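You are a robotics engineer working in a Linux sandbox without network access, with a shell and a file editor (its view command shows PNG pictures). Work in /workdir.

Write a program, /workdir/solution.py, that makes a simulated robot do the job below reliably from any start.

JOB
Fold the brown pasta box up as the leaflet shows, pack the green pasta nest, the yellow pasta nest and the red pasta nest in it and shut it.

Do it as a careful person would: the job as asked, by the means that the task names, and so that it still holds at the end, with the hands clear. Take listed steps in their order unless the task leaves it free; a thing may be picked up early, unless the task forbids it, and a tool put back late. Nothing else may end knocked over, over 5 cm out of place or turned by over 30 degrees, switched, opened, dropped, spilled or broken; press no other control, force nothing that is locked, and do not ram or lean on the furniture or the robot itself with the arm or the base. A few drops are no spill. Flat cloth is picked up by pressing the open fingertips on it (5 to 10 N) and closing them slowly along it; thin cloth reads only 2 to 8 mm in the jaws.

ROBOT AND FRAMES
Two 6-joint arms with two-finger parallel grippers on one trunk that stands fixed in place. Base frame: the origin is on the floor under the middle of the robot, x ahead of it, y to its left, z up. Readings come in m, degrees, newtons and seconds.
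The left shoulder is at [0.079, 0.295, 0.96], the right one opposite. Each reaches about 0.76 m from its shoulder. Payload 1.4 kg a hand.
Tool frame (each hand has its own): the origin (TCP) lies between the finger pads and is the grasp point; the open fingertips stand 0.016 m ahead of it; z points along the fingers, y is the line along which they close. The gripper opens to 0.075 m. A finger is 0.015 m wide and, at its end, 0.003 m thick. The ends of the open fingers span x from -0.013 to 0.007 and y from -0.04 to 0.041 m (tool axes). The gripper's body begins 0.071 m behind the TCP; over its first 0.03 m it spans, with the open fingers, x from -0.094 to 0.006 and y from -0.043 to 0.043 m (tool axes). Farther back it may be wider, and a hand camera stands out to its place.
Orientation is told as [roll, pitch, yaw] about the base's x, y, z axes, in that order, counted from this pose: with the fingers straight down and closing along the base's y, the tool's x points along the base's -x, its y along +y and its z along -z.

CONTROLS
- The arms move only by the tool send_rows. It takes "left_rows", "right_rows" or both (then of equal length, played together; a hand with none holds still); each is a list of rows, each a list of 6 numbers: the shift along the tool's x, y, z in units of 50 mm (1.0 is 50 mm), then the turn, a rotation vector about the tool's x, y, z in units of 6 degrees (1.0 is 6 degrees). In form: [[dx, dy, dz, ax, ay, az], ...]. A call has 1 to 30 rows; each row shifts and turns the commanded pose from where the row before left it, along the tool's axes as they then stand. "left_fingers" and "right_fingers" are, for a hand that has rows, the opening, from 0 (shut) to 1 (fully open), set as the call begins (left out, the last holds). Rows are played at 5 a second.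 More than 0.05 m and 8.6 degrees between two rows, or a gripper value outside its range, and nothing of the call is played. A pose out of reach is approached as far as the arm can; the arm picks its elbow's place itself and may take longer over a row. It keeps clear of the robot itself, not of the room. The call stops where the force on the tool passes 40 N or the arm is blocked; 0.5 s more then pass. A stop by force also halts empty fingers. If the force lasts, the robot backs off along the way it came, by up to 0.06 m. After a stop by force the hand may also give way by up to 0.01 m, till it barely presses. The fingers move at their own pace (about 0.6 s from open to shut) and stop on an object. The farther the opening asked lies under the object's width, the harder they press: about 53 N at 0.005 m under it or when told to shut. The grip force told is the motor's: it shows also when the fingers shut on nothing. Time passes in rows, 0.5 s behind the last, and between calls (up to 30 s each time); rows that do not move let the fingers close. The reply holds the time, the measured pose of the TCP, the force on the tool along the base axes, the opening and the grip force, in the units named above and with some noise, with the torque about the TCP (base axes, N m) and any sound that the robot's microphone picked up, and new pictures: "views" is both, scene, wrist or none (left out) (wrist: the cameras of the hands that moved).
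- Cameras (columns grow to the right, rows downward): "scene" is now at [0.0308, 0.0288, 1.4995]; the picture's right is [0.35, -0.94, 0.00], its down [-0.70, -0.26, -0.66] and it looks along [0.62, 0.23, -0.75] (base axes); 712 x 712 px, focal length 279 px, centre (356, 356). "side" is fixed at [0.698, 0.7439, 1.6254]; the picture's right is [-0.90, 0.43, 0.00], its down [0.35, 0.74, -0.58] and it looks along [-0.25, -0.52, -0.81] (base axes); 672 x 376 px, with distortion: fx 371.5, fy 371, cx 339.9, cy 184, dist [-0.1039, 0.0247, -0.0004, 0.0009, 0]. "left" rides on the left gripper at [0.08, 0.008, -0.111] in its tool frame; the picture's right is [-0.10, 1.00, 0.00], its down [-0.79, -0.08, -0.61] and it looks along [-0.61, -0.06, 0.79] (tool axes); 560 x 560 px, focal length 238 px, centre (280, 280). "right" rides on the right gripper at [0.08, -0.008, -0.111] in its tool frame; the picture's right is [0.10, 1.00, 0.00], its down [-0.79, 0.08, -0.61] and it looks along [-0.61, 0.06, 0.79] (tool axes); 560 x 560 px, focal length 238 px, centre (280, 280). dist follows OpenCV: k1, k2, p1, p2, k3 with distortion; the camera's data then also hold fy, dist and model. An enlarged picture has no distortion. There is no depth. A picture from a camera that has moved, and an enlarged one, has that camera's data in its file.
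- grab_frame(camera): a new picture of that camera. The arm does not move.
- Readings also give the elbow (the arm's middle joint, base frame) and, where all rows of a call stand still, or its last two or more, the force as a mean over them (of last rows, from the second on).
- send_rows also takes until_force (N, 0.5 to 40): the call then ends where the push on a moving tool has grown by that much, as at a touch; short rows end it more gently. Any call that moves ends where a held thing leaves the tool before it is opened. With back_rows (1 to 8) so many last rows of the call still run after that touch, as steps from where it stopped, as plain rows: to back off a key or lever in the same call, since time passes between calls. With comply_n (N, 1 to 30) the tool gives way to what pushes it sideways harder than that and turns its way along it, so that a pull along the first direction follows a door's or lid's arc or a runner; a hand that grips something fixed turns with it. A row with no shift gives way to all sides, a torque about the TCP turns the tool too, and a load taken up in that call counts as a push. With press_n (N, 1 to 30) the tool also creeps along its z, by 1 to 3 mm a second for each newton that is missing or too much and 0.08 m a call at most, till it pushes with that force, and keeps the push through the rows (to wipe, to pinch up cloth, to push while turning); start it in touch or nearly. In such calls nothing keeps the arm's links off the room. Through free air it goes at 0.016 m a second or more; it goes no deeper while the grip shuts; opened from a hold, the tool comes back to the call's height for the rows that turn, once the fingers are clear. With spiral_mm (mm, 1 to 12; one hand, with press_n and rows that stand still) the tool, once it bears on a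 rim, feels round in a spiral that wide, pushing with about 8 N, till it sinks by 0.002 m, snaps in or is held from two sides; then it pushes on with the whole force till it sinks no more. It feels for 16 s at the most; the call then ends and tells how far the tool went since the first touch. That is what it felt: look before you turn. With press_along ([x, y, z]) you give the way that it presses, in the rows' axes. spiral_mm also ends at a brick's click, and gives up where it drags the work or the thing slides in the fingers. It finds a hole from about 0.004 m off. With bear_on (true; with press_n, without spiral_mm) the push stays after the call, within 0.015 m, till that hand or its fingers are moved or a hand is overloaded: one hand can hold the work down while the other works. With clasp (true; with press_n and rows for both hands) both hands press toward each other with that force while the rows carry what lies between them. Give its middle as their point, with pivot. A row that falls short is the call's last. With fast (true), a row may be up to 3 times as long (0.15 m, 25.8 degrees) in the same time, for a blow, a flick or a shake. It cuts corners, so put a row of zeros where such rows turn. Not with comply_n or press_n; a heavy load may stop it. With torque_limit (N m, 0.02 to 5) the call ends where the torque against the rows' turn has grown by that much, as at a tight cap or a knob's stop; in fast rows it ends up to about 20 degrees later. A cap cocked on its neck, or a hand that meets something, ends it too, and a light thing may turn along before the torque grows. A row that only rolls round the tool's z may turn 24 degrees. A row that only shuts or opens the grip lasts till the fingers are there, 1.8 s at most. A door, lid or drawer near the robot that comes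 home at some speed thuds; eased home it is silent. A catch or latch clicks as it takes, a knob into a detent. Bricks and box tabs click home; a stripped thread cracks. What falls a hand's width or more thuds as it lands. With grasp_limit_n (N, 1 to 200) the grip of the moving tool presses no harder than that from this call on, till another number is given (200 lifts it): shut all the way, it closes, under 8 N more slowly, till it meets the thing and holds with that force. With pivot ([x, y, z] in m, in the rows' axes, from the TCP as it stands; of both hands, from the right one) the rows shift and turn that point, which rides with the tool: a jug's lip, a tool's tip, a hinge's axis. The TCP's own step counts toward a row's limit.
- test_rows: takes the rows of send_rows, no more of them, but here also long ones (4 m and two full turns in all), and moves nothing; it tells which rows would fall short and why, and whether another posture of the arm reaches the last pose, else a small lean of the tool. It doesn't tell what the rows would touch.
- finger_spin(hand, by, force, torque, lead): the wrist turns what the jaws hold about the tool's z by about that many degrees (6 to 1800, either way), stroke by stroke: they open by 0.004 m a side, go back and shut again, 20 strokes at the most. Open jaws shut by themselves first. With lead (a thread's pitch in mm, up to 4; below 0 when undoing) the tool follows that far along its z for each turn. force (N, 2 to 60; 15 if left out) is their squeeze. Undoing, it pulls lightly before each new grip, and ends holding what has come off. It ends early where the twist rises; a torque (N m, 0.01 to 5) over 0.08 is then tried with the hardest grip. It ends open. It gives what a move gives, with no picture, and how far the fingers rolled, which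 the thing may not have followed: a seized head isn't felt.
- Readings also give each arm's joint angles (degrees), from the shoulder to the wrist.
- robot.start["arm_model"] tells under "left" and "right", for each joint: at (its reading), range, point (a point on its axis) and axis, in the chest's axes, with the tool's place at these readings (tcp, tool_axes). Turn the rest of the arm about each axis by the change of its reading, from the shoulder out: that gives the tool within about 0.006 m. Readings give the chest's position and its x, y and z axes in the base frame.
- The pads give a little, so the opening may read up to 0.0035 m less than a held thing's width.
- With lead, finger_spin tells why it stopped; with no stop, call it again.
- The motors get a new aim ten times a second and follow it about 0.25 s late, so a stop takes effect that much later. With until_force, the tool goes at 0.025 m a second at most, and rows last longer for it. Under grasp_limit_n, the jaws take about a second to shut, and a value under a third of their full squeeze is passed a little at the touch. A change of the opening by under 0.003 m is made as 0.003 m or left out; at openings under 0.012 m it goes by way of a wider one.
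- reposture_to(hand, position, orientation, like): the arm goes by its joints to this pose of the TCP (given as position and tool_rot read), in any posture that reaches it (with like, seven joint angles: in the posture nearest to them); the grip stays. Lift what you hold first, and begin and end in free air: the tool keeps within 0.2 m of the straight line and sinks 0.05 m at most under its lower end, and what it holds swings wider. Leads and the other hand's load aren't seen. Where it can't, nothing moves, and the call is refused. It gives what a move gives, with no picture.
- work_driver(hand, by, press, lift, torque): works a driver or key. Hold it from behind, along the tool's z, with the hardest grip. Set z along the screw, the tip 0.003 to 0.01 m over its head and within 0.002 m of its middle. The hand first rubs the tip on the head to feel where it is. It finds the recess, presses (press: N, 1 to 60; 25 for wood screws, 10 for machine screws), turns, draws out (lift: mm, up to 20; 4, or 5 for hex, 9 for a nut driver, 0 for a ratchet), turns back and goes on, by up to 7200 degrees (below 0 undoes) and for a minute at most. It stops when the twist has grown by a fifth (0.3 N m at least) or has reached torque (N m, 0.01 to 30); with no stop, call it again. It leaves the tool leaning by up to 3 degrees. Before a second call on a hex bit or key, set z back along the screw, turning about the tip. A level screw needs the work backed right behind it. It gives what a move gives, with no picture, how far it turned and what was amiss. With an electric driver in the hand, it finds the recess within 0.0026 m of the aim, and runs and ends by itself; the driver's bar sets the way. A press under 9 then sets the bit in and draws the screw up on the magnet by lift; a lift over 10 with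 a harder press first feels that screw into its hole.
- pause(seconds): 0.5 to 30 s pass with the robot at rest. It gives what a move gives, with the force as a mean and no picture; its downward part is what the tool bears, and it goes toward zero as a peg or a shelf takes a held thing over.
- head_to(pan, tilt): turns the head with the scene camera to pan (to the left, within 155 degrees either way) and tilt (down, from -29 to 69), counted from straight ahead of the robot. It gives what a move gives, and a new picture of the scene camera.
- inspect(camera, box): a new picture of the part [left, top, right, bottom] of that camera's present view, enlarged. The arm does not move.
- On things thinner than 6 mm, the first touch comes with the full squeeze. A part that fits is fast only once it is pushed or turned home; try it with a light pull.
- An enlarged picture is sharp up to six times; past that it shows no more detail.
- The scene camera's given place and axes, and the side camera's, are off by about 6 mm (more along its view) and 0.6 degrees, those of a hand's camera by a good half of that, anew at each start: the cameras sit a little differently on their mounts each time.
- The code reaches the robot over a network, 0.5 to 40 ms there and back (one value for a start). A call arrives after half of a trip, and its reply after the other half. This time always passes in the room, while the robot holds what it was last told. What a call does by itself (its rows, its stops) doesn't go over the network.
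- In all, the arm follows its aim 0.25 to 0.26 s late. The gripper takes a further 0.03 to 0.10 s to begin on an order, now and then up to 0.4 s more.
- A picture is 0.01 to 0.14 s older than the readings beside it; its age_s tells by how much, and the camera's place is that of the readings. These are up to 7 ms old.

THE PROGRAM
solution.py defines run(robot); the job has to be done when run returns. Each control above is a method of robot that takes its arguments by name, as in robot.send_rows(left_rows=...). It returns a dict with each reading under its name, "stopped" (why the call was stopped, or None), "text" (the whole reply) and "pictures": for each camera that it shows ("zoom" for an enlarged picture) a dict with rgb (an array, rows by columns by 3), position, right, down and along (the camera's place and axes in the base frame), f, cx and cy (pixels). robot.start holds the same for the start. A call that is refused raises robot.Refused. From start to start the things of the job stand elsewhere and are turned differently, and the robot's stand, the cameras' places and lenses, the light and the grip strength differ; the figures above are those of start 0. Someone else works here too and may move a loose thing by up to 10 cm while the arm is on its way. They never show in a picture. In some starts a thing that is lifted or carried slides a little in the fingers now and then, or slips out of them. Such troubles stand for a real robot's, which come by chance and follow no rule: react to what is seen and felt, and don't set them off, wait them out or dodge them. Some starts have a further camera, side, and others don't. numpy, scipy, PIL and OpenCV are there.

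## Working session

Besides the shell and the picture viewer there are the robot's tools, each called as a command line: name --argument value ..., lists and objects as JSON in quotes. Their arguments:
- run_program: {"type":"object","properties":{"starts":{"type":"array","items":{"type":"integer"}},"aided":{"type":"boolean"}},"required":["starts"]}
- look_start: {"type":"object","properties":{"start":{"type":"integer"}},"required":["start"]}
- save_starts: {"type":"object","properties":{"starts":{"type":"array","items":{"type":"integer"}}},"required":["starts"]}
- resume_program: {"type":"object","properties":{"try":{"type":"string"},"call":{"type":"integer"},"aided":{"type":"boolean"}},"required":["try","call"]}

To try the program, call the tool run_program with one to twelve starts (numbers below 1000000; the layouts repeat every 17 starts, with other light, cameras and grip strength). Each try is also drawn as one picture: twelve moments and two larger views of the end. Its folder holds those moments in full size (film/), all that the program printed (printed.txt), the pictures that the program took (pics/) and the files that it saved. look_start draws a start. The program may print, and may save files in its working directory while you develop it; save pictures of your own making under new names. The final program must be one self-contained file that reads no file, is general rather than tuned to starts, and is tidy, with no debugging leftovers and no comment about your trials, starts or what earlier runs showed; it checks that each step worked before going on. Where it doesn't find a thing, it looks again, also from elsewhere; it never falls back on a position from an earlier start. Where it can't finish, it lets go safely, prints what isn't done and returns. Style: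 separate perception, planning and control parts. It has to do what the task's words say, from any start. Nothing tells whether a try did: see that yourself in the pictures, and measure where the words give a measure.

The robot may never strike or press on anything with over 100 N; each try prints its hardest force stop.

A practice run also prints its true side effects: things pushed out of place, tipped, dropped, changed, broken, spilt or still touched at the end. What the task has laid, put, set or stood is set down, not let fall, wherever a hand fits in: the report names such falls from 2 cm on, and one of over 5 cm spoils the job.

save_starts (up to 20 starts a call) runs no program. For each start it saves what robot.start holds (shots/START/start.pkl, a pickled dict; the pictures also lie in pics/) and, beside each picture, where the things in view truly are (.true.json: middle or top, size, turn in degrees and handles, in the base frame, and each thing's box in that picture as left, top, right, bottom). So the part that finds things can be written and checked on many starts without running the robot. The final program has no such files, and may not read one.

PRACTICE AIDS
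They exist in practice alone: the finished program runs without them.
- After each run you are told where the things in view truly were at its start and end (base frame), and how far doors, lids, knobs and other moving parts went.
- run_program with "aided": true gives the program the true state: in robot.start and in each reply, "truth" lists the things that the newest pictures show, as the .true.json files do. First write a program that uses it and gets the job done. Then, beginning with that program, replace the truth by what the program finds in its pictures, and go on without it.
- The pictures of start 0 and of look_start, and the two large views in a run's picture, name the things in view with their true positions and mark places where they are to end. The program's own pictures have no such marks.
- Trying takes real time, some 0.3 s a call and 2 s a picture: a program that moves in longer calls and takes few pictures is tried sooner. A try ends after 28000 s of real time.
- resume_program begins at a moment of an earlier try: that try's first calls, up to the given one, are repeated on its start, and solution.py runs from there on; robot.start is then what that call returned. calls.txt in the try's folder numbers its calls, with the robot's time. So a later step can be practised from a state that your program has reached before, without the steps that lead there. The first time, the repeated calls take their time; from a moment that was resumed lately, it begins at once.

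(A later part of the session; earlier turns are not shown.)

```bash
cd /workdir; cat src/d_vision.py src/d_w_table.py src/d_x_calib.py
```

```text
# ======================================================================================
# Perception: edges in a picture
# ======================================================================================

WAYS = 12


def edge_maps(rgb):
    """For each of some directions, how clearly an edge runs that way at each pixel (0 to 1)."""
    logs = np.log(rgb.astype('f4') + 12)
    channels = np.dstack([logs @ np.array(mix, 'f4') for mix in ((0.4, 0.5, 0.1), (-0.7, 1.7, -1.0))])
    v, u = np.mgrid[-8:9, -8:9]
    slopes = []
    for angle in np.arange(WAYS) * 180 / WAYS:
        along, across = u * cosd(angle) + v * sind(angle), v * cosd(angle) - u * sind(angle)
        slopes.append(cv2.filter2D(channels, -1, across * np.exp(-along ** 2 / 24 - across ** 2 / 2.4), borderType=cv2.BORDER_REPLICATE))
    slopes = np.square(slopes)
    grain = np.median(slopes[:, ::8, ::8][:, logs[::8, ::8, 0] > 4.6], (0, 1)) + 1e-4
    energy = slopes @ (1 / grain).astype('f4')
    return energy / (cv2.dilate(energy.max(0), np.ones((5, 5))) + 40)


class View:
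    """A picture, the pose of its camera and what of it the robot hides."""

    def __init__(self, picture, frame, balls):
        self.rgb, self.frame = picture['rgb'], frame
        self.f, self.centre = picture['f'], np.array([picture['cx'], picture['cy']]) - 0.5
        self.open = np.zeros(self.rgb.shape[:2], 'u1')
        self.open[4:-4, 4:-4] = 1
        depths = (balls[:, :3] - frame[:3, 3]) @ frame[:3, 2]
        for ball, depth in zip(balls[depths > 2 * balls[:, 3]], depths[depths > 2 * balls[:, 3]]):
            radius = self.f * ball[3] * np.linalg.norm(ball[:3] - frame[:3, 3]) / depth ** 2
            cv2.circle(self.open, self.project(ball[:3]).round().astype(int).tolist(), int(radius) + 5, 0, -1)
        self._spread = {}

    def edges(self):
        return edge_maps(self.rgb)

    def project(self, points):
        local = (points - self.frame[:3, 3]) @ self.frame[:3, :3]
        return self.f * local[..., :2] / np.maximum(local[..., 2:], 1) + self.centre

    def rates(self, points):
        """How the points' pixels move as the points move: (n, 2, 3)."""
        local = (points - self.frame[:3, 3]) @ self.frame[:3, :3]
        depth = np.maximum(local[:, 2], 1)[:, None, None]
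        return self.f / depth * (self.frame[:3, :2].T - local[:, :2, None] / depth * self.frame[:3, 2])

    def cells(self, pixels):
        """Row and column of each pixel, those outside the picture at its border."""
        return tuple(np.clip(pixels[..., i] + 0.5, 0, self.open.shape[1 - i] - 1).astype(int) for i in (1, 0))

    def shows(self, points):
        return (self.open[self.cells(self.project(points))] > 0) & ~PLATFORM.hides(self.frame[:3, 3], points)

    def evidence(self, slack):
        """For each direction and pixel, what speaks for (above 0) or against an edge within slack pixels."""
        if slack not in self._spread:
            disc = cv2.getStructuringElement(cv2.MORPH_ELLIPSE, (2 * slack + 1,) * 2)
            spread = np.array([cv2.GaussianBlur(cv2.dilate(edges, disc), (0, 0), 0.3 + slack / 2) for edges in self.edges])
            self._spread[slack] = (spread - 0.7 * spread.mean(0) - 0.15) * self.open
        return self._spread[slack]

    def support(self, starts, ends, slack):
        """The evidence for short pieces of edge, by their length in pixels."""
        starts, ends = self.project(starts), self.project(ends)
        runs = ends - starts
        lengths = np.minimum(np.hypot(runs[..., 0], runs[..., 1]), 12)
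        return self.evidence(slack)[(way_of(runs), *self.cells((starts + ends) / 2))] * lengths


def way_of(runs):
    return np.round(np.arctan2(runs[..., 1], runs[..., 0]) * (WAYS / np.pi)).astype(int) % WAYS


# ======================================================================================
# Perception: the box
# ======================================================================================

NAMES = list(PANELS)


def family(name):
    """A panel and all that hangs on it."""
    return [name] + [member for child, panel in PANELS.items() if panel.parent == name for member in family(child)]


class Outline:
    """Short pieces of the blank's cut edges and creases."""

    STEP = 6.0

    def __init__(self):
        flat, rows = Box(np.eye(4)).blocks(), []
        slots = [rectangle(x, x + 34, -72.5, -68)[::-1] for x in (-67, 33)]
        for index, (name, panel) in enumerate(PANELS.items()):
            children = [flat[child] for child in PANELS if PANELS[child].parent == name]
            for ring in [panel.outline] + slots * (name == 'base'):
                for a, b in zip(np.array(ring), np.roll(ring, -1, 0)):
                    count = max(1, round(np.linalg.norm(b - a) / self.STEP))
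                    run = np.r_[b - a, 0] / count
                    for middle in np.r_[a, CARD / 2] + run * (np.arange(count)[:, None] + 0.5):
                        crease = panel.parent is not None and flat[panel.parent].distance(middle) < 0.1
                        if name == 'inner wall' and middle[1] < -177 and 33 < abs(middle[0]) < 67:
                            middle[1] -= 3
                        if all(child.distance(middle) > 0.1 for child in children):
                            for face in (-1,) if crease else (1,) if ring is not panel.outline else (-1, 1):
                                rows.append([index, crease, *middle + face * (CARD / 2 + 0.1) * Z + 0.1 * unit(np.cross(run, Z)), *run])
        rows = np.array(rows)
        self.panels, self.creases, self.middles, self.runs = rows[:, 0].astype(int), rows[:, 1] > 0, rows[:, 2:5], rows[:, 5:]
        self.carried = np.array([[member in family(name) for name in NAMES] for member in NAMES])

    def seen(self, view, box):
        """The pieces that are in sight: their panels, their middles and half their runs."""
        blocks = list(box.blocks().values())
        frames = np.array([block.frame for block in blocks])[self.panels]
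        middles = rotate(frames[:, :3, :3], self.middles) + frames[:, :3, 3]
        sharp = np.array([box.angles[name] > 20 for name in NAMES])[self.panels]
        keep = np.flatnonzero((sharp | ~self.creases) & view.shows(middles))
        for block in blocks:
            keep = keep[~block.hides(view.frame[:3, 3], middles[keep])]
        return self.panels[keep], middles[keep], rotate(frames[keep, :3, :3], self.runs[keep]) / 2


OUTLINE = Outline()


def likeness(view, box, slack=1):
    """How well the picture bears the box out."""
    _, middles, halves = OUTLINE.seen(view, box)
    return view.support(middles - halves, middles + halves, slack).sum()


def agreement(view, box, names=NAMES):
    """The mean evidence along the edges of the named panels, and how many pixels of them are in sight."""
    panels, middles, halves = OUTLINE.seen(view, box)
    mine = np.isin(panels, [NAMES.index(name) for name in names])
    starts, ends = (middles - halves)[mine], (middles + halves)[mine]
    length = np.minimum(np.linalg.norm(view.project(ends) - view.project(starts), axis=1), 12).sum()
    return view.support(starts, ends, 1).sum() / (length + 20), length


def search_place(view, box, shift, swivel, step, count=3):
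    """The likeliest places for the box within a shift and a swivel, tried step mm apart."""
    _, middles, halves = OUTLINE.seen(view, box)
    some = np.random.default_rng(0).permutation(len(middles))[:260]
    centre = middles.mean(0) * [1, 1, 0] if len(middles) else box.frame[:3, 3]
    slack = int(np.clip(0.7 * step * view.f / np.linalg.norm(centre + box.frame[2, 3] * Z - view.frame[:3, 3]), 1, 12))
    ahead, aside = grid(*[np.arange(-(shift // step), shift // step + 1) * step] * 2)
    shifts = np.c_[ahead, aside, 0 * ahead][np.hypot(ahead, aside) <= shift]
    found = []
    for angle in np.linspace(-swivel, swivel, 2 * int(np.ceil(3 * swivel / step)) + 1):
        turned = swing(centre, Z, angle)
        points, half = (place(turned, middles[some]) + shifts[:, None]).astype('f4'), halves[some] @ turned[:3, :3].T
        scores = view.support(points - half, points + half, slack).sum(1)
        found.append((scores.max(), angle, pose(shifts[scores.argmax()]) @ turned @ box.frame))
    chosen = []
    for _, angle, frame in sorted(found, key=lambda entry: -entry[0]):
        if all(abs(angle - taken) > step for taken, _ in chosen):
            chosen.append((angle, frame))
    return [box.at(frame) for _, frame in chosen[:count]]


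def refine(view, box, loose, widths=(4, 2.5, 1.5, 1.2), bends=None):
    """Draws the box's edges onto those of the picture.

    The box may move by about loose (mm and degrees, along and about its axes) and its creases by about bends.
    Gives the box and how sure its pose is, as an information matrix.
    """
    bends = bends or {}
    columns = [NAMES.index(name) for name in bends]
    spread = np.r_[loose[:3], np.radians([*loose[3:], *bends.values()])]
    moved, normal = np.zeros(len(spread)), np.zeros((len(spread),) * 2)
    stacked = view.edges.reshape(-1, view.edges.shape[2])
    for width in widths:
        panels, middles, halves = OUTLINE.seen(view, box)
        if len(middles) < 10:
            break
        rates = view.rates(middles)
        runs = 2 * rotate(rates, halves)
        across = unit(runs[:, ::-1] * [1, -1])
        offsets = np.arange(-3 * width - 2, 3 * width + 2.1, 0.5)
        probes = (view.project(middles)[:, None] + offsets[:, None] * across[:, None]).astype('f4')
        rows = np.clip(probes[..., 1], 0, len(view.rgb) - 1) + (way_of(runs) * len(view.rgb))[:, None].astype('f4')
        profiles = cv2.remap(stacked, probes[..., 0], rows, cv2.INTER_LINEAR) ** 2 * view.open[view.cells(probes)]
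        pulls = (across[:, None] @ rates)[:, 0]
        slopes = [pulls @ box.frame[:3, :3], np.cross(middles - box.frame[:3, 3], pulls) @ box.frame[:3, :3]]
        for column in columns:
            frame, panel = box.panel(NAMES[column]), PANELS[NAMES[column]]
            levers = np.cross(middles - place(frame, panel.crease), pulls) @ rotate(frame[:3, :3], panel.axis)
            slopes.append((levers * OUTLINE.carried[panels, column])[:, None])
        slopes, step = np.hstack(slopes), np.zeros(len(spread))
        for _ in range(6):
            weights = profiles * np.exp(-0.5 * ((offsets - (slopes @ step)[:, None]) / width) ** 2)
            mass = weights.sum(1) + 1e-9
            trust = mass / (mass + 0.25) * np.minimum(np.linalg.norm(runs, axis=1) / 12, 1) / width ** 2
            normal = (slopes.T * trust) @ slopes
            step = np.linalg.solve(normal + np.diag(spread ** -2), (slopes.T * trust) @ (weights @ offsets / mass) - moved / spread ** 2)
        moved += step
        angles = {name: box.angles[name] + change for name, change in zip(bends, np.degrees(step[6:]))}
        box = box.at(box.frame @ twist(step[:6])).folded(angles)
    return box, normal[:6, :6]


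# ======================================================================================
# Perception: the table and the nests
# ======================================================================================

NEST_HUES = {'green': 88, 'yellow': 44, 'red': 8}


class Chart:
    """What a picture shows of a level plane, as seen from straight above, scale mm to a cell."""

    def __init__(self, view, centre, reach, scale):
        self.corner, self.scale = centre - [reach, reach, 0], scale
        self.points = self.at(np.moveaxis(np.mgrid[:int(2 * reach / scale), :int(2 * reach / scale)], 0, -1))
        self.rgb = cv2.remap(view.rgb, view.project(self.points).astype('f4'), None, cv2.INTER_LINEAR)
        self.shown = view.shows(self.points.reshape(-1, 3)).reshape(self.rgb.shape[:2])
        logs = cv2.GaussianBlur(np.log(self.rgb.astype('f4') + 12), (0, 0), 0.7)
        self.slopes = np.array(np.gradient(logs, axis=(0, 1)))

    def at(self, cells):
        return self.corner + self.scale * np.concatenate([cells, 0 * cells[..., :1]], -1)

    def cells(self, points):
        cells = np.clip(np.round((points - self.corner)[..., :2] / self.scale), 0, len(self.rgb) - 1).astype(int)
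        return cells[..., 0], cells[..., 1]

    def hull(self, mask):
        """The corners of the convex outline of the cells, anticlockwise."""
        ring = cv2.convexHull(np.argwhere(mask).astype('i4'))
        return self.at(cv2.approxPolyDP(ring, 6 / self.scale, True)[:, 0].astype(float))


def disc(radius):
    return cv2.getStructuringElement(cv2.MORPH_ELLIPSE, (2 * int(radius) + 1,) * 2)


def opened(mask, radius):
    return cv2.morphologyEx(mask.astype('u1'), cv2.MORPH_OPEN, disc(radius)) > 0


def closed(mask, radius):
    return cv2.morphologyEx(mask.astype('u1'), cv2.MORPH_CLOSE, disc(radius)) > 0


def patches(mask, least):
    count, labels, stats, _ = cv2.connectedComponentsWithStats(mask.astype('u1'), connectivity=4)
    return [labels == i for i in np.argsort(-stats[:, 4]) if i and stats[i, 4] >= least]


class Table:
    """The bare part of the table, which is the smooth area round the blank, and what stands beside it."""

    def __init__(self, view, box):
        self.height = box.frame[2, 3]
        chart = Chart(view, np.array([550, 0, self.height]), 760, 3.0)
        blank = np.min([block.distance(chart.points) for block in box.blocks().values()], 0)
        sharp = np.square(chart.slopes).sum(0).max(-1) > 0.042 ** 2
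        cloth = np.median(chart.rgb[(blank > 10) & (blank < 40) & chart.shown], 0)
        pallor = chart.rgb.min(-1) / (chart.rgb.max(-1) + 1.0)
        white = (pallor > 0.6 * cloth.min() / cloth.max() + 0.4) & (chart.rgb[..., 1] > 0.7 * cloth[1])
        smooth = ~closed(sharp, 4) & chart.shown & ~(white & (chart.rgb.max(-1) < 240))
        bare = next(patch for patch in patches(opened(smooth | (blank < 14), 4), 1) if patch[chart.cells(box.frame[:3, 3])])
        self.top = Block(np.eye(4), chart.hull(bare)[:, :2], -1000, 2000)
        rest = opened(~bare & chart.shown, 5)
        printed = max(patches(opened(closed(rest & white, 4), 8), 1500), default=rest & False,
                      key=lambda patch: (patch & sharp & opened(white, 1)).sum())
        self.tall = [self._stand(chart.hull(printed), box.frame[:3, 3])] if printed.any() else []
        self.low = [Block(pose(self.height * Z), chart.hull(patch)[:, :2], 0, BOARD)
                    for patch in patches(rest & (self.top.distance(chart.points) < -10), 150) if printed[patch].mean() < 0.2]

    @staticmethod
    def _stand(ring, seen_from):
        """A card that leans back from the side of its outline that faces the box."""
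        runs = np.roll(ring, -1, 0) - ring
        first = np.argmax(dot(np.cross(runs, Z), unit(seen_from - ring.mean(0))))
        frame = pose(ring[first], pointing(Z, runs[first]) @ turn(X, -22))
        return Block(frame, rectangle(-10, np.linalg.norm(runs[first]) + 10, 0, 200), -80, 310)

    def floor(self, point):
        """The height of what a nest at the point stands on."""
        boards = [block for block in self.low if np.ptp(block.outline, axis=0).max() > 150]
        return self.height + BOARD * any(block.distance(np.r_[point[:2], self.height]) < 0.1 for block in boards)


def find_nests(view, centre, reach):
    """The middles of the nests' tops, by colour, taken to lie at the height of centre."""
    chart = Chart(view, centre, reach, 1.0)
    down, right = chart.slopes.mean(-1) * cv2.erode(chart.shown.astype('u1'), disc(2))
    strength = np.hypot(down, right) ** 2 + 0.05 ** 2
    v, u = np.mgrid[-28:29, -28:29]
    ring = ((np.hypot(u, v) > 5) & (np.hypot(u, v) < NEST_RADIUS)).astype('f4')
    ring /= ring.sum()
    angles = 2 * np.arctan2(u, v)
    rings = (cv2.filter2D((down ** 2 - right ** 2) / strength, -1, ring * np.cos(angles))
             + cv2.filter2D(2 * down * right / strength, -1, ring * np.sin(angles)))
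    found = {}
    for row, column in sorted(np.argwhere((rings == cv2.dilate(rings, disc(30))) & (rings > 0.2)), key=lambda cell: rings[tuple(cell)]):
        near = np.linalg.norm(chart.points - chart.points[row, column], axis=-1) < NEST_RADIUS - 4
        hue, saturation, _ = cv2.cvtColor(chart.rgb[near & chart.shown].mean(0).astype('f4')[None, None], cv2.COLOR_RGB2HSV)[0, 0]
        if saturation > 0.25:
            found[min(NEST_HUES, key=lambda name: -cosd(hue - NEST_HUES[name]))] = chart.points[row, column]
    return found


# ======================================================================================
# Perception: how the arms and cameras truly stand
# ======================================================================================

def level(frame, height=None):
    """The frame set flat on the table."""
    position = frame[:3, 3] if height is None else (*frame[:2, 3], height)
    return pose(position, pointing(Z, frame[:3, 0]))


class Sighting:
    """The flat blank as one camera saw it. A hand's camera comes with the joints' readings and aims."""

    def __init__(self, view, arm=None, readings=None, aims=None):
        self.view, self.arm, self.readings, self.aims = view, arm, readings, aims
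        self.relative = self.whitener = self.quality = None

    def fit(self, boxes, loose, widths):
        """Fits the blank from each first guess and keeps the best."""
        fits = [refine(self.view, box, loose, some) for box in boxes for some in widths]
        box, information = max(fits, key=lambda fit: likeness(self.view, fit[0]))
        self.relative, self.quality = inverse(self.view.frame) @ box.frame, agreement(self.view, box)[0]
        back = inverse(self.relative)
        lever = np.block([[back[:3, :3], np.cross(np.eye(3), back[:3, 3]) @ back[:3, :3]], [np.zeros((3, 3)), back[:3, :3]]])
        wobble = lever * np.r_[[0.6] * 3, [0.0035] * 3] * (self.arm is not None)
        self.whitener = np.linalg.inv(np.linalg.cholesky(np.linalg.inv(information / 4 + 1e-6 * np.eye(6)) + wobble @ wobble.T))
        return box


def calibrate(arms, head, sightings, guess):
    """Sets the arms' errors so that all sightings agree. Gives the blank's frame and the error of the head's camera."""
    of_arm = np.r_[[0.04] * 6, [4.0] * 3, [2.5] * 3, [0.005] * 3]
    spread = np.r_[15, 15, 10, 0.035, 5, 5, 8, [0.009] * 3, of_arm, of_arm]
    groups = {arm: [sighting for sighting in sightings if sighting.arm is arm] for arm in arms.values()}
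    ordered = [head] + [sighting for group in groups.values() for sighting in group]
    relatives, whiteners = np.array([each.relative for each in ordered]), np.array([each.whitener for each in ordered])

    def apply(x):
        x = x * spread
        cameras = [head.view.frame @ twist(x[4:10])]
        for (arm, group), errors in zip(groups.items(), x[10:].reshape(2, -1)):
            arm.offsets, arm.shift, arm.mount = errors[:6], errors[6:9], errors[9:]
            cameras.extend(arm.eye(np.array([each.readings for each in group]), np.array([each.aims for each in group])))
        return pose(x[:3]) @ guess @ twist(x[3] * np.eye(6)[5]), x[4:10], np.array(cameras)

    def misfit(x):
        frame, _, cameras = apply(x)
        return np.r_[rotate(whiteners, untwist(inverse(frame) @ cameras @ relatives)).ravel(), x]

    x = np.zeros(len(spread))
    for loss in ('soft_l1', 'cauchy'):
        x = least_squares(misfit, x, loss=loss, f_scale=1.5, ftol=1e-4).x
    frame, head_error, cameras = apply(x)
    expected = {each: Box(each.view.frame @ inverse(camera) @ frame) for each, camera in zip(ordered, cameras)}
    return frame, head_error, expected


def survey(arms, head, sightings, box):
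    """Finds the blank in each picture and calibrates, then does both again from the better guesses."""
    for sighting in sightings:
        sighting.fit(search_place(sighting.view, box, 40, 9, 5, 2) + [box], (15, 15, 12, 4, 4, 4), [(16, 12, 9, 6, 4, 2.5, 1.5, 1.2)])
    for sighting, expected in calibrate(arms, head, sightings, box.frame)[2].items():
        guesses = [expected, Box(sighting.view.frame @ sighting.relative)]
        sighting.fit(guesses, (4, 4, 4, 1, 1, 1), [(5, 3.5, 2.5, 1.5, 1.2), (2.5, 1.5, 1.2)])
    frame, head_error, _ = calibrate(arms, head, sightings, box.frame)
    return Box(frame), head_error
```

```bash
cd /workdir; cat src/e_plan.py src/g_rig.py
```

```text
# ======================================================================================
# Planning: ways for the hands
# ======================================================================================

class Stroke:
    """One of the choices for one arm: its tool poses, and the force that a spot of the hand exerts at each."""

    def __init__(self, arm, choices, index, cost):
        self.arm, self.hand, self.cost = arm, arm.hand, cost
        self.tools, self.spot, self.forces = choices.tools[index], choices.spots[index], choices.forces[index]
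        self.gap, self.boxes, self.manner, self.after = choices.gap, choices.boxes, choices.manner, choices.after
        self.joints, self.points = arm.solve(self.tools), place(self.tools, self.spot)

    def aims(self, load=1.0, shift=(0, 0, 0)):
        return self.arm.aim(self.arm.solve(pose(shift) @ self.tools), self.forces * load, self.spot)

    def outline(self):
        """Balls round the arm and the hand, both where they are and where the motors aim."""
        some = np.unique(np.linspace(0, len(self.tools) - 1, 5).round().astype(int))
        balls = self.arm.outline(np.vstack([self.joints[some], self.aims()[some]]), self.gap).reshape(-1, 4)
        return balls[np.unique((balls / 14).round(), axis=0, return_index=True)[1]]


class Choices:
    """Many ways to do the same thing: tools (m, n, 4, 4), spots (m, 3), forces (m, n, 3), dislike (m).

    The box is in the given shapes along the way, and the fingers may touch the named panels.
    """

    def __init__(self, tools, spots, forces, gap, dislike, boxes, touched=()):
        self.tools, self.gap, self.boxes, self.touched = tools, gap, boxes, touched
        self.spots = np.broadcast_to(spots, (len(tools), 3))
        self.forces = np.broadcast_to(forces, tools.shape[:2] + (3,))
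        self.dislike = np.broadcast_to(dislike, len(tools))
        self.manner, self.after = 'hold', {}

    def meant(self, manner, after=()):
        """Notes in what manner the stroke is to be made, and the angles that it should leave behind."""
        self.manner, self.after = manner, dict(after)
        return self


def shortfall(have, least, ample):
    """Nothing where there is ample room, 1 at the least that will do, and endless below that."""
    return np.where(have < least, np.inf, np.maximum((ample - have) / (ample - least), 0) ** 2)


class Planner:
    """Picks, from the ways to do a thing, those that the arms reach with room to spare."""

    def __init__(self, arms, table, nests=()):
        self.arms, self.table = arms, table
        self.low = table.low + [nest_block(foot) for foot in nests]

    def room(self, arm, q, gap):
        """How near the arm comes to the platform or a tall thing, and all but its fingers to the table."""
        balls = arm.outline(q, gap)
        palm = carry(arm.tool(q), PALM)
        return np.minimum(clearance(balls, [PLATFORM] + self.table.tall), (palm[..., 2] - palm[..., 3]).min(-1) - self.table.height + 10)

    def box_room(self, tools, gap, box, touched=()):
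        """How near the hand comes to the box and low things, but for its fingers and the panels that they are to touch."""
        reach = tools[..., :3, 3].reshape(-1, 3)
        blocks = {name: block for name, block in [*box.blocks().items(), *enumerate(self.low)]
                  if name == 'base' or block.distance(reach).min() < 200}
        fingers = carry(tools, hand_balls(gap)[:-len(PALM)])
        room = [clearance(fingers, [block]) + (14 if name in touched else 0) for name, block in blocks.items()]
        return np.minimum(np.min(room, 0), clearance(carry(tools, PALM), blocks.values()) - 3)

    def strokes(self, choices, hand, most=1, beside=None):
        """The best of the choices for a hand, best first, clear of the balls beside."""
        arm, gap = self.arms[hand], choices.gap
        some = np.unique(np.linspace(0, choices.tools.shape[1] - 1, 7).round().astype(int))
        q = arm.solve(choices.tools[:, some])
        cost = choices.dislike + shortfall(arm.chain.margin(q).min(1), 4, 16)
        cost[np.abs(np.diff(q, axis=1)).max((1, 2), initial=0) > 2] = np.inf
        order = np.argsort(cost)[:np.isfinite(cost).sum()]
        found, size = [], 170 // len(some)
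        for first in range(0, len(order), size):
            batch = order[first:first + size]
            limit = sorted(found)[most - 1][0] if len(found) >= most else np.inf
            if cost[batch[0]] >= limit:
                break
            aims = arm.aim(q[batch], choices.forces[batch][:, some], choices.spots[batch][:, None])
            told = arm.outline(aims, gap)
            room = np.minimum(self.room(arm, q[batch], gap), clearance(told, [PLATFORM]))
            total = cost[batch] + shortfall(arm.chain.margin(aims).min(1), 1, 6) + shortfall(room.min(1), 12, 30)
            if beside is not None:
                total += shortfall(np.minimum(apart(arm.outline(q[batch], gap), beside), apart(told, beside) + 6).min(1), 10, 32)
            for step in some:
                left = total < limit
                if left.any():
                    room = self.box_room(choices.tools[batch[left], step], gap, choices.boxes[step], choices.touched)
                    total[left] += shortfall(room, 1.5, 7) / 2
            found += [(c, i) for c, i in zip(total, batch) if c < limit]
        return [Stroke(arm, choices, i, c) for c, i in sorted(found)[:most]]

    def single(self, choices, hands=HANDS, beside=None):
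        return min((s for hand in hands for s in self.strokes(choices, hand, 1, beside)), key=lambda s: s.cost, default=None)

    def pair(self, holds, works, hands=HANDS):
        """The best strokes for one hand to hold while the other does the works, one after the other."""
        best, plan = np.inf, None
        for hand in hands:
            options = []
            for work in works:
                options.append(self.strokes(work, hand, 24))
                if not options[-1]:
                    break
            if not all(options):
                continue
            for rank in (0, 5, 13, 23):
                seeds = [strokes[min(rank, len(strokes) - 1)] for strokes in options]
                if sum(seed.cost for seed in seeds) >= best - 0.3:
                    break
                hold = self.single(holds, [other(hand)], np.vstack([seed.outline() for seed in seeds]))
                if hold is not None and hold.cost + sum(seed.cost for seed in seeds) < best:
                    best, plan = hold.cost + sum(seed.cost for seed in seeds), [hold] + seeds
        return plan

    def plan(self, box, ways):
        """The best strokes for the ways: a hold and some works for the other hand, or one work alone."""
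        holds, *works = ways(box)
        if holds is not None:
            return self.pair(holds, works)
        stroke = self.single(works[0])
        return stroke and [stroke]

    def fits(self, box, start):
        """Whether the box has room on the table, and on its way there from the start."""
        things = [block for block in self.low + self.table.tall + [PLATFORM] if block.distance(start.frame[:3, 3] + 9 * Z) > 50]

        def room(frame):
            moved = box.at(frame)
            rim = moved.rim()
            lying = rim[rim[:, 2] < self.table.height + 12]
            return min(-self.table.top.distance(lying).max() + 5, -self.table.top.distance(moved.rim(['base'])).max() - 25,
                       *(block.distance(rim).min() for block in things))

        least = min(room(start.frame), 12) - 1
        return room(box.frame) > 12 and all(room(between(start.frame, box.frame, share)) > least for share in (0.25, 0.5, 0.75))

    def placing(self, box, ways, good=2.5):
        """Where the box should stand for the ways: the box there, the stroke that moves it (if any) and the plan."""
        plan = self.plan(box, ways)
        best, found = (sum(stroke.cost for stroke in plan), (box, None, plan)) if plan else (np.inf, None)
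        ahead, aside, turned = grid(range(-240, 241, 40), range(-240, 241, 40), range(-45, 46, 15))
        efforts = 0.7 + np.hypot(ahead, aside) / 250 + np.abs(turned) / 70
        for i in np.argsort(efforts):
            if efforts[i] + good >= best:
                break
            moved = box.at(pose((ahead[i], aside[i], 0)) @ box.frame @ pose(rotation=turn(Z, turned[i])))
            plan = self.fits(moved, box) and self.plan(moved, ways)
            if plan and efforts[i] + sum(stroke.cost for stroke in plan) < best:
                move = min(filter(None, map(self.single, moving_ways(box, moved))), key=lambda s: s.cost, default=None)
                if move:
                    best, found = efforts[i] + sum(stroke.cost for stroke in plan), (moved, move, plan)
        return found

    def lookouts(self, hand, box, count, beside):
        """Postures, as unlike each other as can be, from which the hand's camera sees much of the flat blank."""
        arm, random = self.arms[hand], np.random.default_rng(1)
        lean, heading, spin = random.uniform((0, -130, -180), (42, 130, 180), (3000, 3)).T
        tips = place(box.frame, random.uniform((-170, -220, 65), (170, 320, 110), (3000, 3)))
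        tools = held_at(tips, turn(Z, heading) @ turn(Y, -lean) @ turn(Z, spin) @ DOWN, TIP * Z)
        seen = place(inverse(tools @ arm.camera), box.rim())
        inside = (np.abs(seen[..., :2] + [0, 0.3] * seen[..., 2:]) < [0.95, 0.65] * seen[..., 2:]).all(-1)
        q = arm.solve(tools)
        q = q[(inside.mean(1) > 0.5) & (arm.chain.margin(q) > 10)]
        q = q[(self.room(arm, q, FULL_GAP) > 50) & (apart(arm.outline(q, FULL_GAP), beside) > 50)]
        if len(q) < count:
            raise Trouble(f'the {hand} hand cannot look at the box')
        chosen = [np.argmin(np.linalg.norm(q - q.mean(0), axis=1))]
        while len(chosen) < count:
            chosen.append(np.argmax(cdist(q / q.std(0), q[chosen] / q.std(0)).min(1)))
        return q[chosen][np.argsort(q[chosen, 5])]

    def route(self, hand, start, goal, gap, box, beside, wide=18):
        """Joint angles that lead from start to goal, clear of everything and of the balls beside."""
        arm = self.arms[hand]

        def room(q):
            tools = arm.tool(q)
            fingers = carry(tools, hand_balls(gap))
            return np.min([self.room(arm, q, gap) - 6, self.box_room(tools, gap, box), apart(arm.outline(q, gap), beside) - 8,
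                           (fingers[..., 2] - fingers[..., 3]).min(-1) - self.table.height, 4 * arm.chain.margin(q)], 0)

        def clear(a, b):
            count = int(np.abs(b - a).max() / 0.04) + 3
            q = np.linspace(a, b, count)
            tips = place(arm.tool(q), (0, 0, TIP))
            need = np.min([least + wide / 60 * np.linalg.norm(tips - end, axis=1) for end, least in ends], 0)
            return np.all(room(q) >= np.minimum(need, wide))

        def raised(q, by):
            return arm.solve(pose(by) @ arm.tool(q))

        ends = [(place(arm.tool(q), (0, 0, TIP)), min(room(q[None])[0], 10) - 2) for q in (start, goal)]
        if clear(start, goal):
            return np.array([start, goal])
        random = np.random.default_rng(0)
        trees = [[[start]], [[goal]]]
        for attempt in range(120):
            side = attempt % 2
            stem = trees[side][-1 if attempt < 8 else random.integers(len(trees[side]))]
            if attempt < 6:
                q = raised(stem[-1], 40 * Z)
            elif attempt < 8:
                q = np.r_[stem[-1][0], arm.REST[1:]]
            elif random.random() < 0.5:
                q = raised(stem[-1], random.normal(0, 35, 3) + 40 * Z - 30 * arm.tool(stem[-1])[:3, 2])
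            else:
                q = stem[-1] + random.uniform(0.2, 1) * (arm.REST - stem[-1]) * (random.random(6) < 0.7)
            if clear(stem[-1], q):
                trees[side].append(stem + [q])
                for branch in sorted(trees[1 - side], key=lambda b: len(b) + np.abs(b[-1] - q).max())[:5]:
                    if clear(q, branch[-1]):
                        way = stem + [q] + branch[::-1]
                        return np.array(way[::-1] if side else way)
        return self.route(hand, start, goal, gap, box, beside, wide / 2) if wide > 5 else None


def other(hand):
    return HANDS[1 - HANDS.index(hand)]


# ======================================================================================
# Planning: ways to hold and fold card
# ======================================================================================

CORNERS = np.array([(x, y, TIP) for x in (6, -4) for y in (2.5, -2.5)])
KNUCKLES = np.array([(x, y, -12.0) for x in (6, -34) for y in (7, -7)])
DOWN = np.diag([-1.0, 1, -1])


def grid(*values):
    """Each combination of the values, as one array for each."""
    return [np.array(column, float) for column in zip(*itertools.product(*values))]


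def slanted(ahead, lean, tilt, spin):
    """Tool rotations with the fingers down, leant toward ahead, tilted across it and spun from it."""
    across = np.cross(ahead, Z)
    return turn(across, lean) @ turn(ahead, tilt) @ turn(Z, spin) @ pointing(-Z, ahead)


def foremost(rotations, ways):
    """The corner of the shut fingertips that leads in a direction."""
    return CORNERS[np.argmax(rotate(np.swapaxes(rotations, -1, -2), ways) @ CORNERS.T, 1)]


def pressing(boxes, name, points, force):
    """Ways to hold the box still, with the shut fingertips on a panel that lies flat: points (x, y, dislike)."""
    index, lean, heading, spin = grid(range(len(points)), (5, 17, 29, 40), range(-120, 121, 30), range(-135, 136, 45))
    points = np.array(points, float)[index.astype(int)]
    rotations = turn(Z, heading) @ turn(Y, -lean) @ turn(Z, spin) @ DOWN
    spots = foremost(rotations, -Z)
    frames = np.array([box.panel(name) for box in boxes])
    tips = place(frames, np.c_[points[:, :2], np.full(len(points), CARD * (frames[-1, 2, 2] > 0))])
    tools = held_at(np.swapaxes(tips, 0, 1), rotations[:, None], spots[:, None])
    lying = [name for name in PANELS if boxes[-1].panel(name)[2, 2] > 0.97]
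    return Choices(tools, spots, force, 0, points[:, 2] + (lean / 55) ** 2, boxes, [name] + lying)


def pushing(boxes, name, points, depths, lifts, inward, leans, touched):
    """Ways to fold with the shut fingers against a panel's edge, at points (x, y, dislike) of it.

    The fingertips reach past the edge by depths, and push with lifts across the panel and with inward along it.
    """
    panel = PANELS[name]
    frames = np.array([box.panel(name) for box in boxes])
    outward, across = rotate(frames[:, :3, :3], panel.outward), frames[:, :3, 2]
    ahead = unit(np.cross(rotate(frames[0, :3, :3], panel.axis), Z))
    index, lean, tilt, spin = grid(range(len(points)), list(leans), range(-36, 37, 12), (-90, -60, -20, 20, 60, 90))
    points = np.array(points, float)[index.astype(int)]
    rotations = slanted(ahead, lean, tilt, spin)
    leant = turn(np.cross(ahead, Z), lean)
    spots = foremost(rotations, rotate(leant, ahead - 0.05 * Z))
    fingers = rotate(leant, -Z)[:, None]
    past = np.where(dot(fingers, across)[..., None] < 0, fingers, -outward) * np.reshape(depths, (-1, 1))
    edges = np.swapaxes(place(frames, np.c_[points[:, :2], np.zeros(len(points))]), 0, 1)
    forces = across * np.reshape(lifts, (-1, 1)) - outward * np.reshape(inward, (-1, 1))
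    raised = rotate(rotations, spots - foremost(rotations, -Z))[:, 2]
    dislike = points[:, 2] + np.array([leans[value] for value in lean]) + (tilt / 50) ** 2 + 0.3 * cosd(spin)
    dislike[raised > max(0.7, np.min(depths) / 2)] = np.inf
    return Choices(held_at(edges + past, rotations[:, None], spots[:, None]), spots, forces, 0, dislike, boxes, touched)


def sweeping(boxes, name, point, height, forces, slack):
    """Ways to turn an upright panel, with the shut fingertips low on its outer face.

    Higher up, the fingers may stand out toward the panel by slack at the most.
    """
    frames = np.array([box.panel(name) for box in boxes])
    across = unit(frames[:, :3, 2] * [1, 1, 0])
    turned = np.degrees(np.unwrap(np.arctan2(across[:, 1], across[:, 0])))
    lean, heading, spin, follow = grid((4, 14, 24), range(-180, 180, 40), range(-180, 180, 20), (0, 0.5, 1))
    spins = spin[:, None] + follow[:, None] * (turned - turned[0])
    rotations = (turn(Z, heading) @ turn(Y, -lean))[:, None] @ turn(Z, spins) @ DOWN
    middle = CORNERS.mean(0)
    ways = rotate(np.swapaxes(rotations, -1, -2), across)
    low = (ways @ (CORNERS - middle).T).max(-1)
    high = (ways @ (KNUCKLES - middle).T).max(-1)
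    tips = place(frames, (*point, 0)) - across * np.maximum(low, high)[..., None]
    tips[..., 2] = boxes[0].frame[2, 3] + height + 5 * sind(lean)[:, None]
    dislike = (lean / 45) ** 2 + follow / 8 + shortfall(slack - (high - low).max(1), 0, slack) / 2
    return Choices(held_at(tips, rotations, middle), middle, across * np.reshape(forces, (-1, 1)), 0, dislike, boxes, [name])


def rolling(boxes, name, point, forces, gap):
    """Ways to roll a panel over the top, with the leading fingertip of the open hand on its outer face."""
    frames = np.array([box.panel(name) for box in boxes])
    ahead = boxes[0].frame[:3, 1]
    along, tilt, spin = grid((-20, 0, 20), range(-36, 37, 9), (-90, 90))
    rotations = slanted(ahead, 0 * tilt, tilt, spin)
    spots = foremost(rotations, -Z)
    spots[:, 1] = np.sign(rotations[:, :, 1] @ ahead) * (gap / 2 + 1.25)
    tips = np.swapaxes(place(frames, np.c_[along, point + 0 * along, -1 + 0 * along]), 0, 1)
    return Choices(held_at(tips, rotations[:, None], spots[:, None]), spots, forces, gap, (tilt / 45) ** 2 + np.abs(along) / 100,
                   boxes, [name, 'wall top'])


def pinching(boxes, name, thickness):
    """Ways to hold a standing wall by its faces, from above."""
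    panel = PANELS[name]
    along, tilt, flip = grid((-30, 0, 30), range(-45, 46, 9), (1, -1))
    fingers = rotate(turn(Z, tilt), -panel.outward)
    points = panel.crease + 38 * panel.outward + along[:, None] * panel.axis + (thickness - CARD) / 2 * Z
    grips = pose(points, pointing(fingers, flip[:, None] * np.cross(fingers, Z)))
    tools = np.array([box.panel(name) for box in boxes]) @ grips[:, None]
    return Choices(tools, np.zeros(3), np.zeros(3), 32, (tilt / 50) ** 2 + np.abs(along) / 150, boxes, family(name))


def tracing(boxes, path, leans, forces, way, touched, alongs=(0,), extras=None, spins=(-90, -70, 70, 90)):
    """Ways for a fingertip to follow a path (y, z) in the box's frame, with the fingers leant toward way * y."""
    frame, extras = boxes[0].frame, extras or {0: 0}
    ahead = frame[:3, 1] * way
    along, extra, tilt, spin = grid(alongs, list(extras), range(-36, 37, 12), spins)
    rotations = slanted(ahead, extra[:, None] + np.array(leans, float), tilt[:, None], spin[:, None])
    spots = foremost(rotations[:, len(path) // 2], ahead - 0.3 * Z)
    tips = place(frame, np.insert(np.array(path, float), 0, 0, 1)) + along[:, None, None] * frame[:3, 0]
    tools = held_at(tips, rotations, spots[:, None])
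    tools[..., 2, 3] += np.maximum(0, frame[2, 3] + 2 - place(tools, CORNERS)[..., 2].min(-1))
    dislike = np.abs(along) / 100 + np.array([extras[value] for value in extra]) + (tilt / 50) ** 2 + 0.3 * cosd(spin)
    return Choices(tools, spots, np.insert(np.array(forces, float), 0, 0, 1) @ frame[:3, :3].T, 0, dislike, boxes, touched)


def carrying(box, start, ends, lift, short):
    """Ways to bring a nest, level, from its foot at start to one of the ends (x, y, z, dislike).

    It is lifted to a height on the way, and may be gripped short of its middle.
    """
    index, lean, heading, veer = grid(range(len(ends)), (0, 12, 24, 33, 41, 47, 52, 56), range(-105, 106, 10), range(-60, 61, 30))
    ends, shares = np.array(ends, float)[index.astype(int)], np.array([0, 0, 1 / 4, 2 / 4, 3 / 4, 1, 1])
    feet = start + shares[:, None] * (ends[:, None, :3] - start)
    feet[:, 1:-1, 2] = lift
    yawed = turn(Z, heading[:, None] + veer[:, None] * shares)
    grips = feet + rotate(yawed, (-short, 0, 13 + short / 2))
    spot = np.array([0, 0, 9 + 0.7 * short])
    tools = held_at(grips, yawed @ turn(Y, -lean)[:, None] @ DOWN, spot)
    return Choices(tools, spot, np.zeros(3), 68, ends[:, 3] + (lean / 50) ** 2 + np.abs(veer) / 200, [box] * len(shares), ['base'])


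# ======================================================================================
# Control
# ======================================================================================

FAST, STEADY, SLOW = 35.0, 12.0, 4.0


class Rig:
    """Moves the arms along paths of motor angles and keeps track of what they were told."""

    def __init__(self, robot, start):
        self.robot, self.reply = robot, robot.start
        self.arms = {hand: Arm(start, hand) for hand in HANDS}
        self.aims = {hand: self.read(hand) for hand in HANDS}

    def read(self, hand):
        return self.arms[hand].read_joints(self.reply)

    def joints(self, hand):
        return self.arms[hand].true_joints(self.read(hand), self.aims[hand])

    def tool(self, hand):
        return self.arms[hand].tool(self.joints(hand))

    def gap(self, hand):
        return self.reply[hand + '_finger_gap'] * 1000

    def push(self, hand, spot):
        return self.arms[hand].push(self.read(hand), self.aims[hand], spot)

    def _rows(self, paths, pace):
        """The hands' aims, in step with each other and about pace mm apart."""
        count = max(len(aims) for aims in paths.values())
        share = np.linspace(0, 1, 4 * count + 21)
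        fine, cost = {}, 1e-9
        for hand, aims in paths.items():
            aims = np.vstack([self.aims[hand], aims])
            fine[hand] = resample(share, np.linspace(0, 1, len(aims)), aims)
            tools = self.arms[hand].chain.forward(fine[hand])
            steps = untwist(inverse(tools[:-1]) @ tools[1:])
            cost = np.maximum(cost, np.linalg.norm(steps[:, :3], axis=1) / pace)
            cost = np.maximum(cost, np.degrees(np.linalg.norm(steps[:, 3:], axis=1)) / min(7.5, 0.5 * pace))
        cost = np.r_[0, np.cumsum(cost)]
        marks = np.linspace(0, cost[-1], int(np.ceil(cost[-1])) + 1)[1:]
        return {hand: resample(marks, cost, aims) for hand, aims in fine.items()}

    def play(self, paths, pace=STEADY, gaps=None, rest=0, **options):
        """Sends each hand in paths along its aims. Tells whether they ran to the end."""
        paths = self._rows({hand: np.atleast_2d(aims) for hand, aims in paths.items()}, pace)
        count = max(len(aims) for aims in paths.values()) + rest
        paths = {hand: aims[np.minimum(np.arange(count), len(aims) - 1)] for hand, aims in paths.items()}
        for first in range(0, count, 30):
            call = dict(options)
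            if first + 30 < count:
                call.pop('views', None)
            for hand, aims in paths.items():
                tools = self.arms[hand].chain.forward(np.vstack([self.aims[hand], aims[first:first + 30]]))
                steps = untwist(inverse(tools[:-1]) @ tools[1:])
                call[hand + '_rows'] = (steps / np.r_[[50] * 3, [np.radians(6)] * 3]).tolist()
                if gaps and hand in gaps:
                    call[hand + '_fingers'] = float(np.clip(gaps[hand] / FULL_GAP, 0, 1))
            self.reply = self.robot.send_rows(**call)
            if self.reply['stopped'] or 'out of reach' in self.reply['text']:
                for hand in (HANDS if self.reply['stopped'] else paths):
                    self.aims[hand] = self.read(hand)
                return False
            for hand, aims in paths.items():
                self.aims[hand] = aims[first:first + 30][-1]
        return True
```

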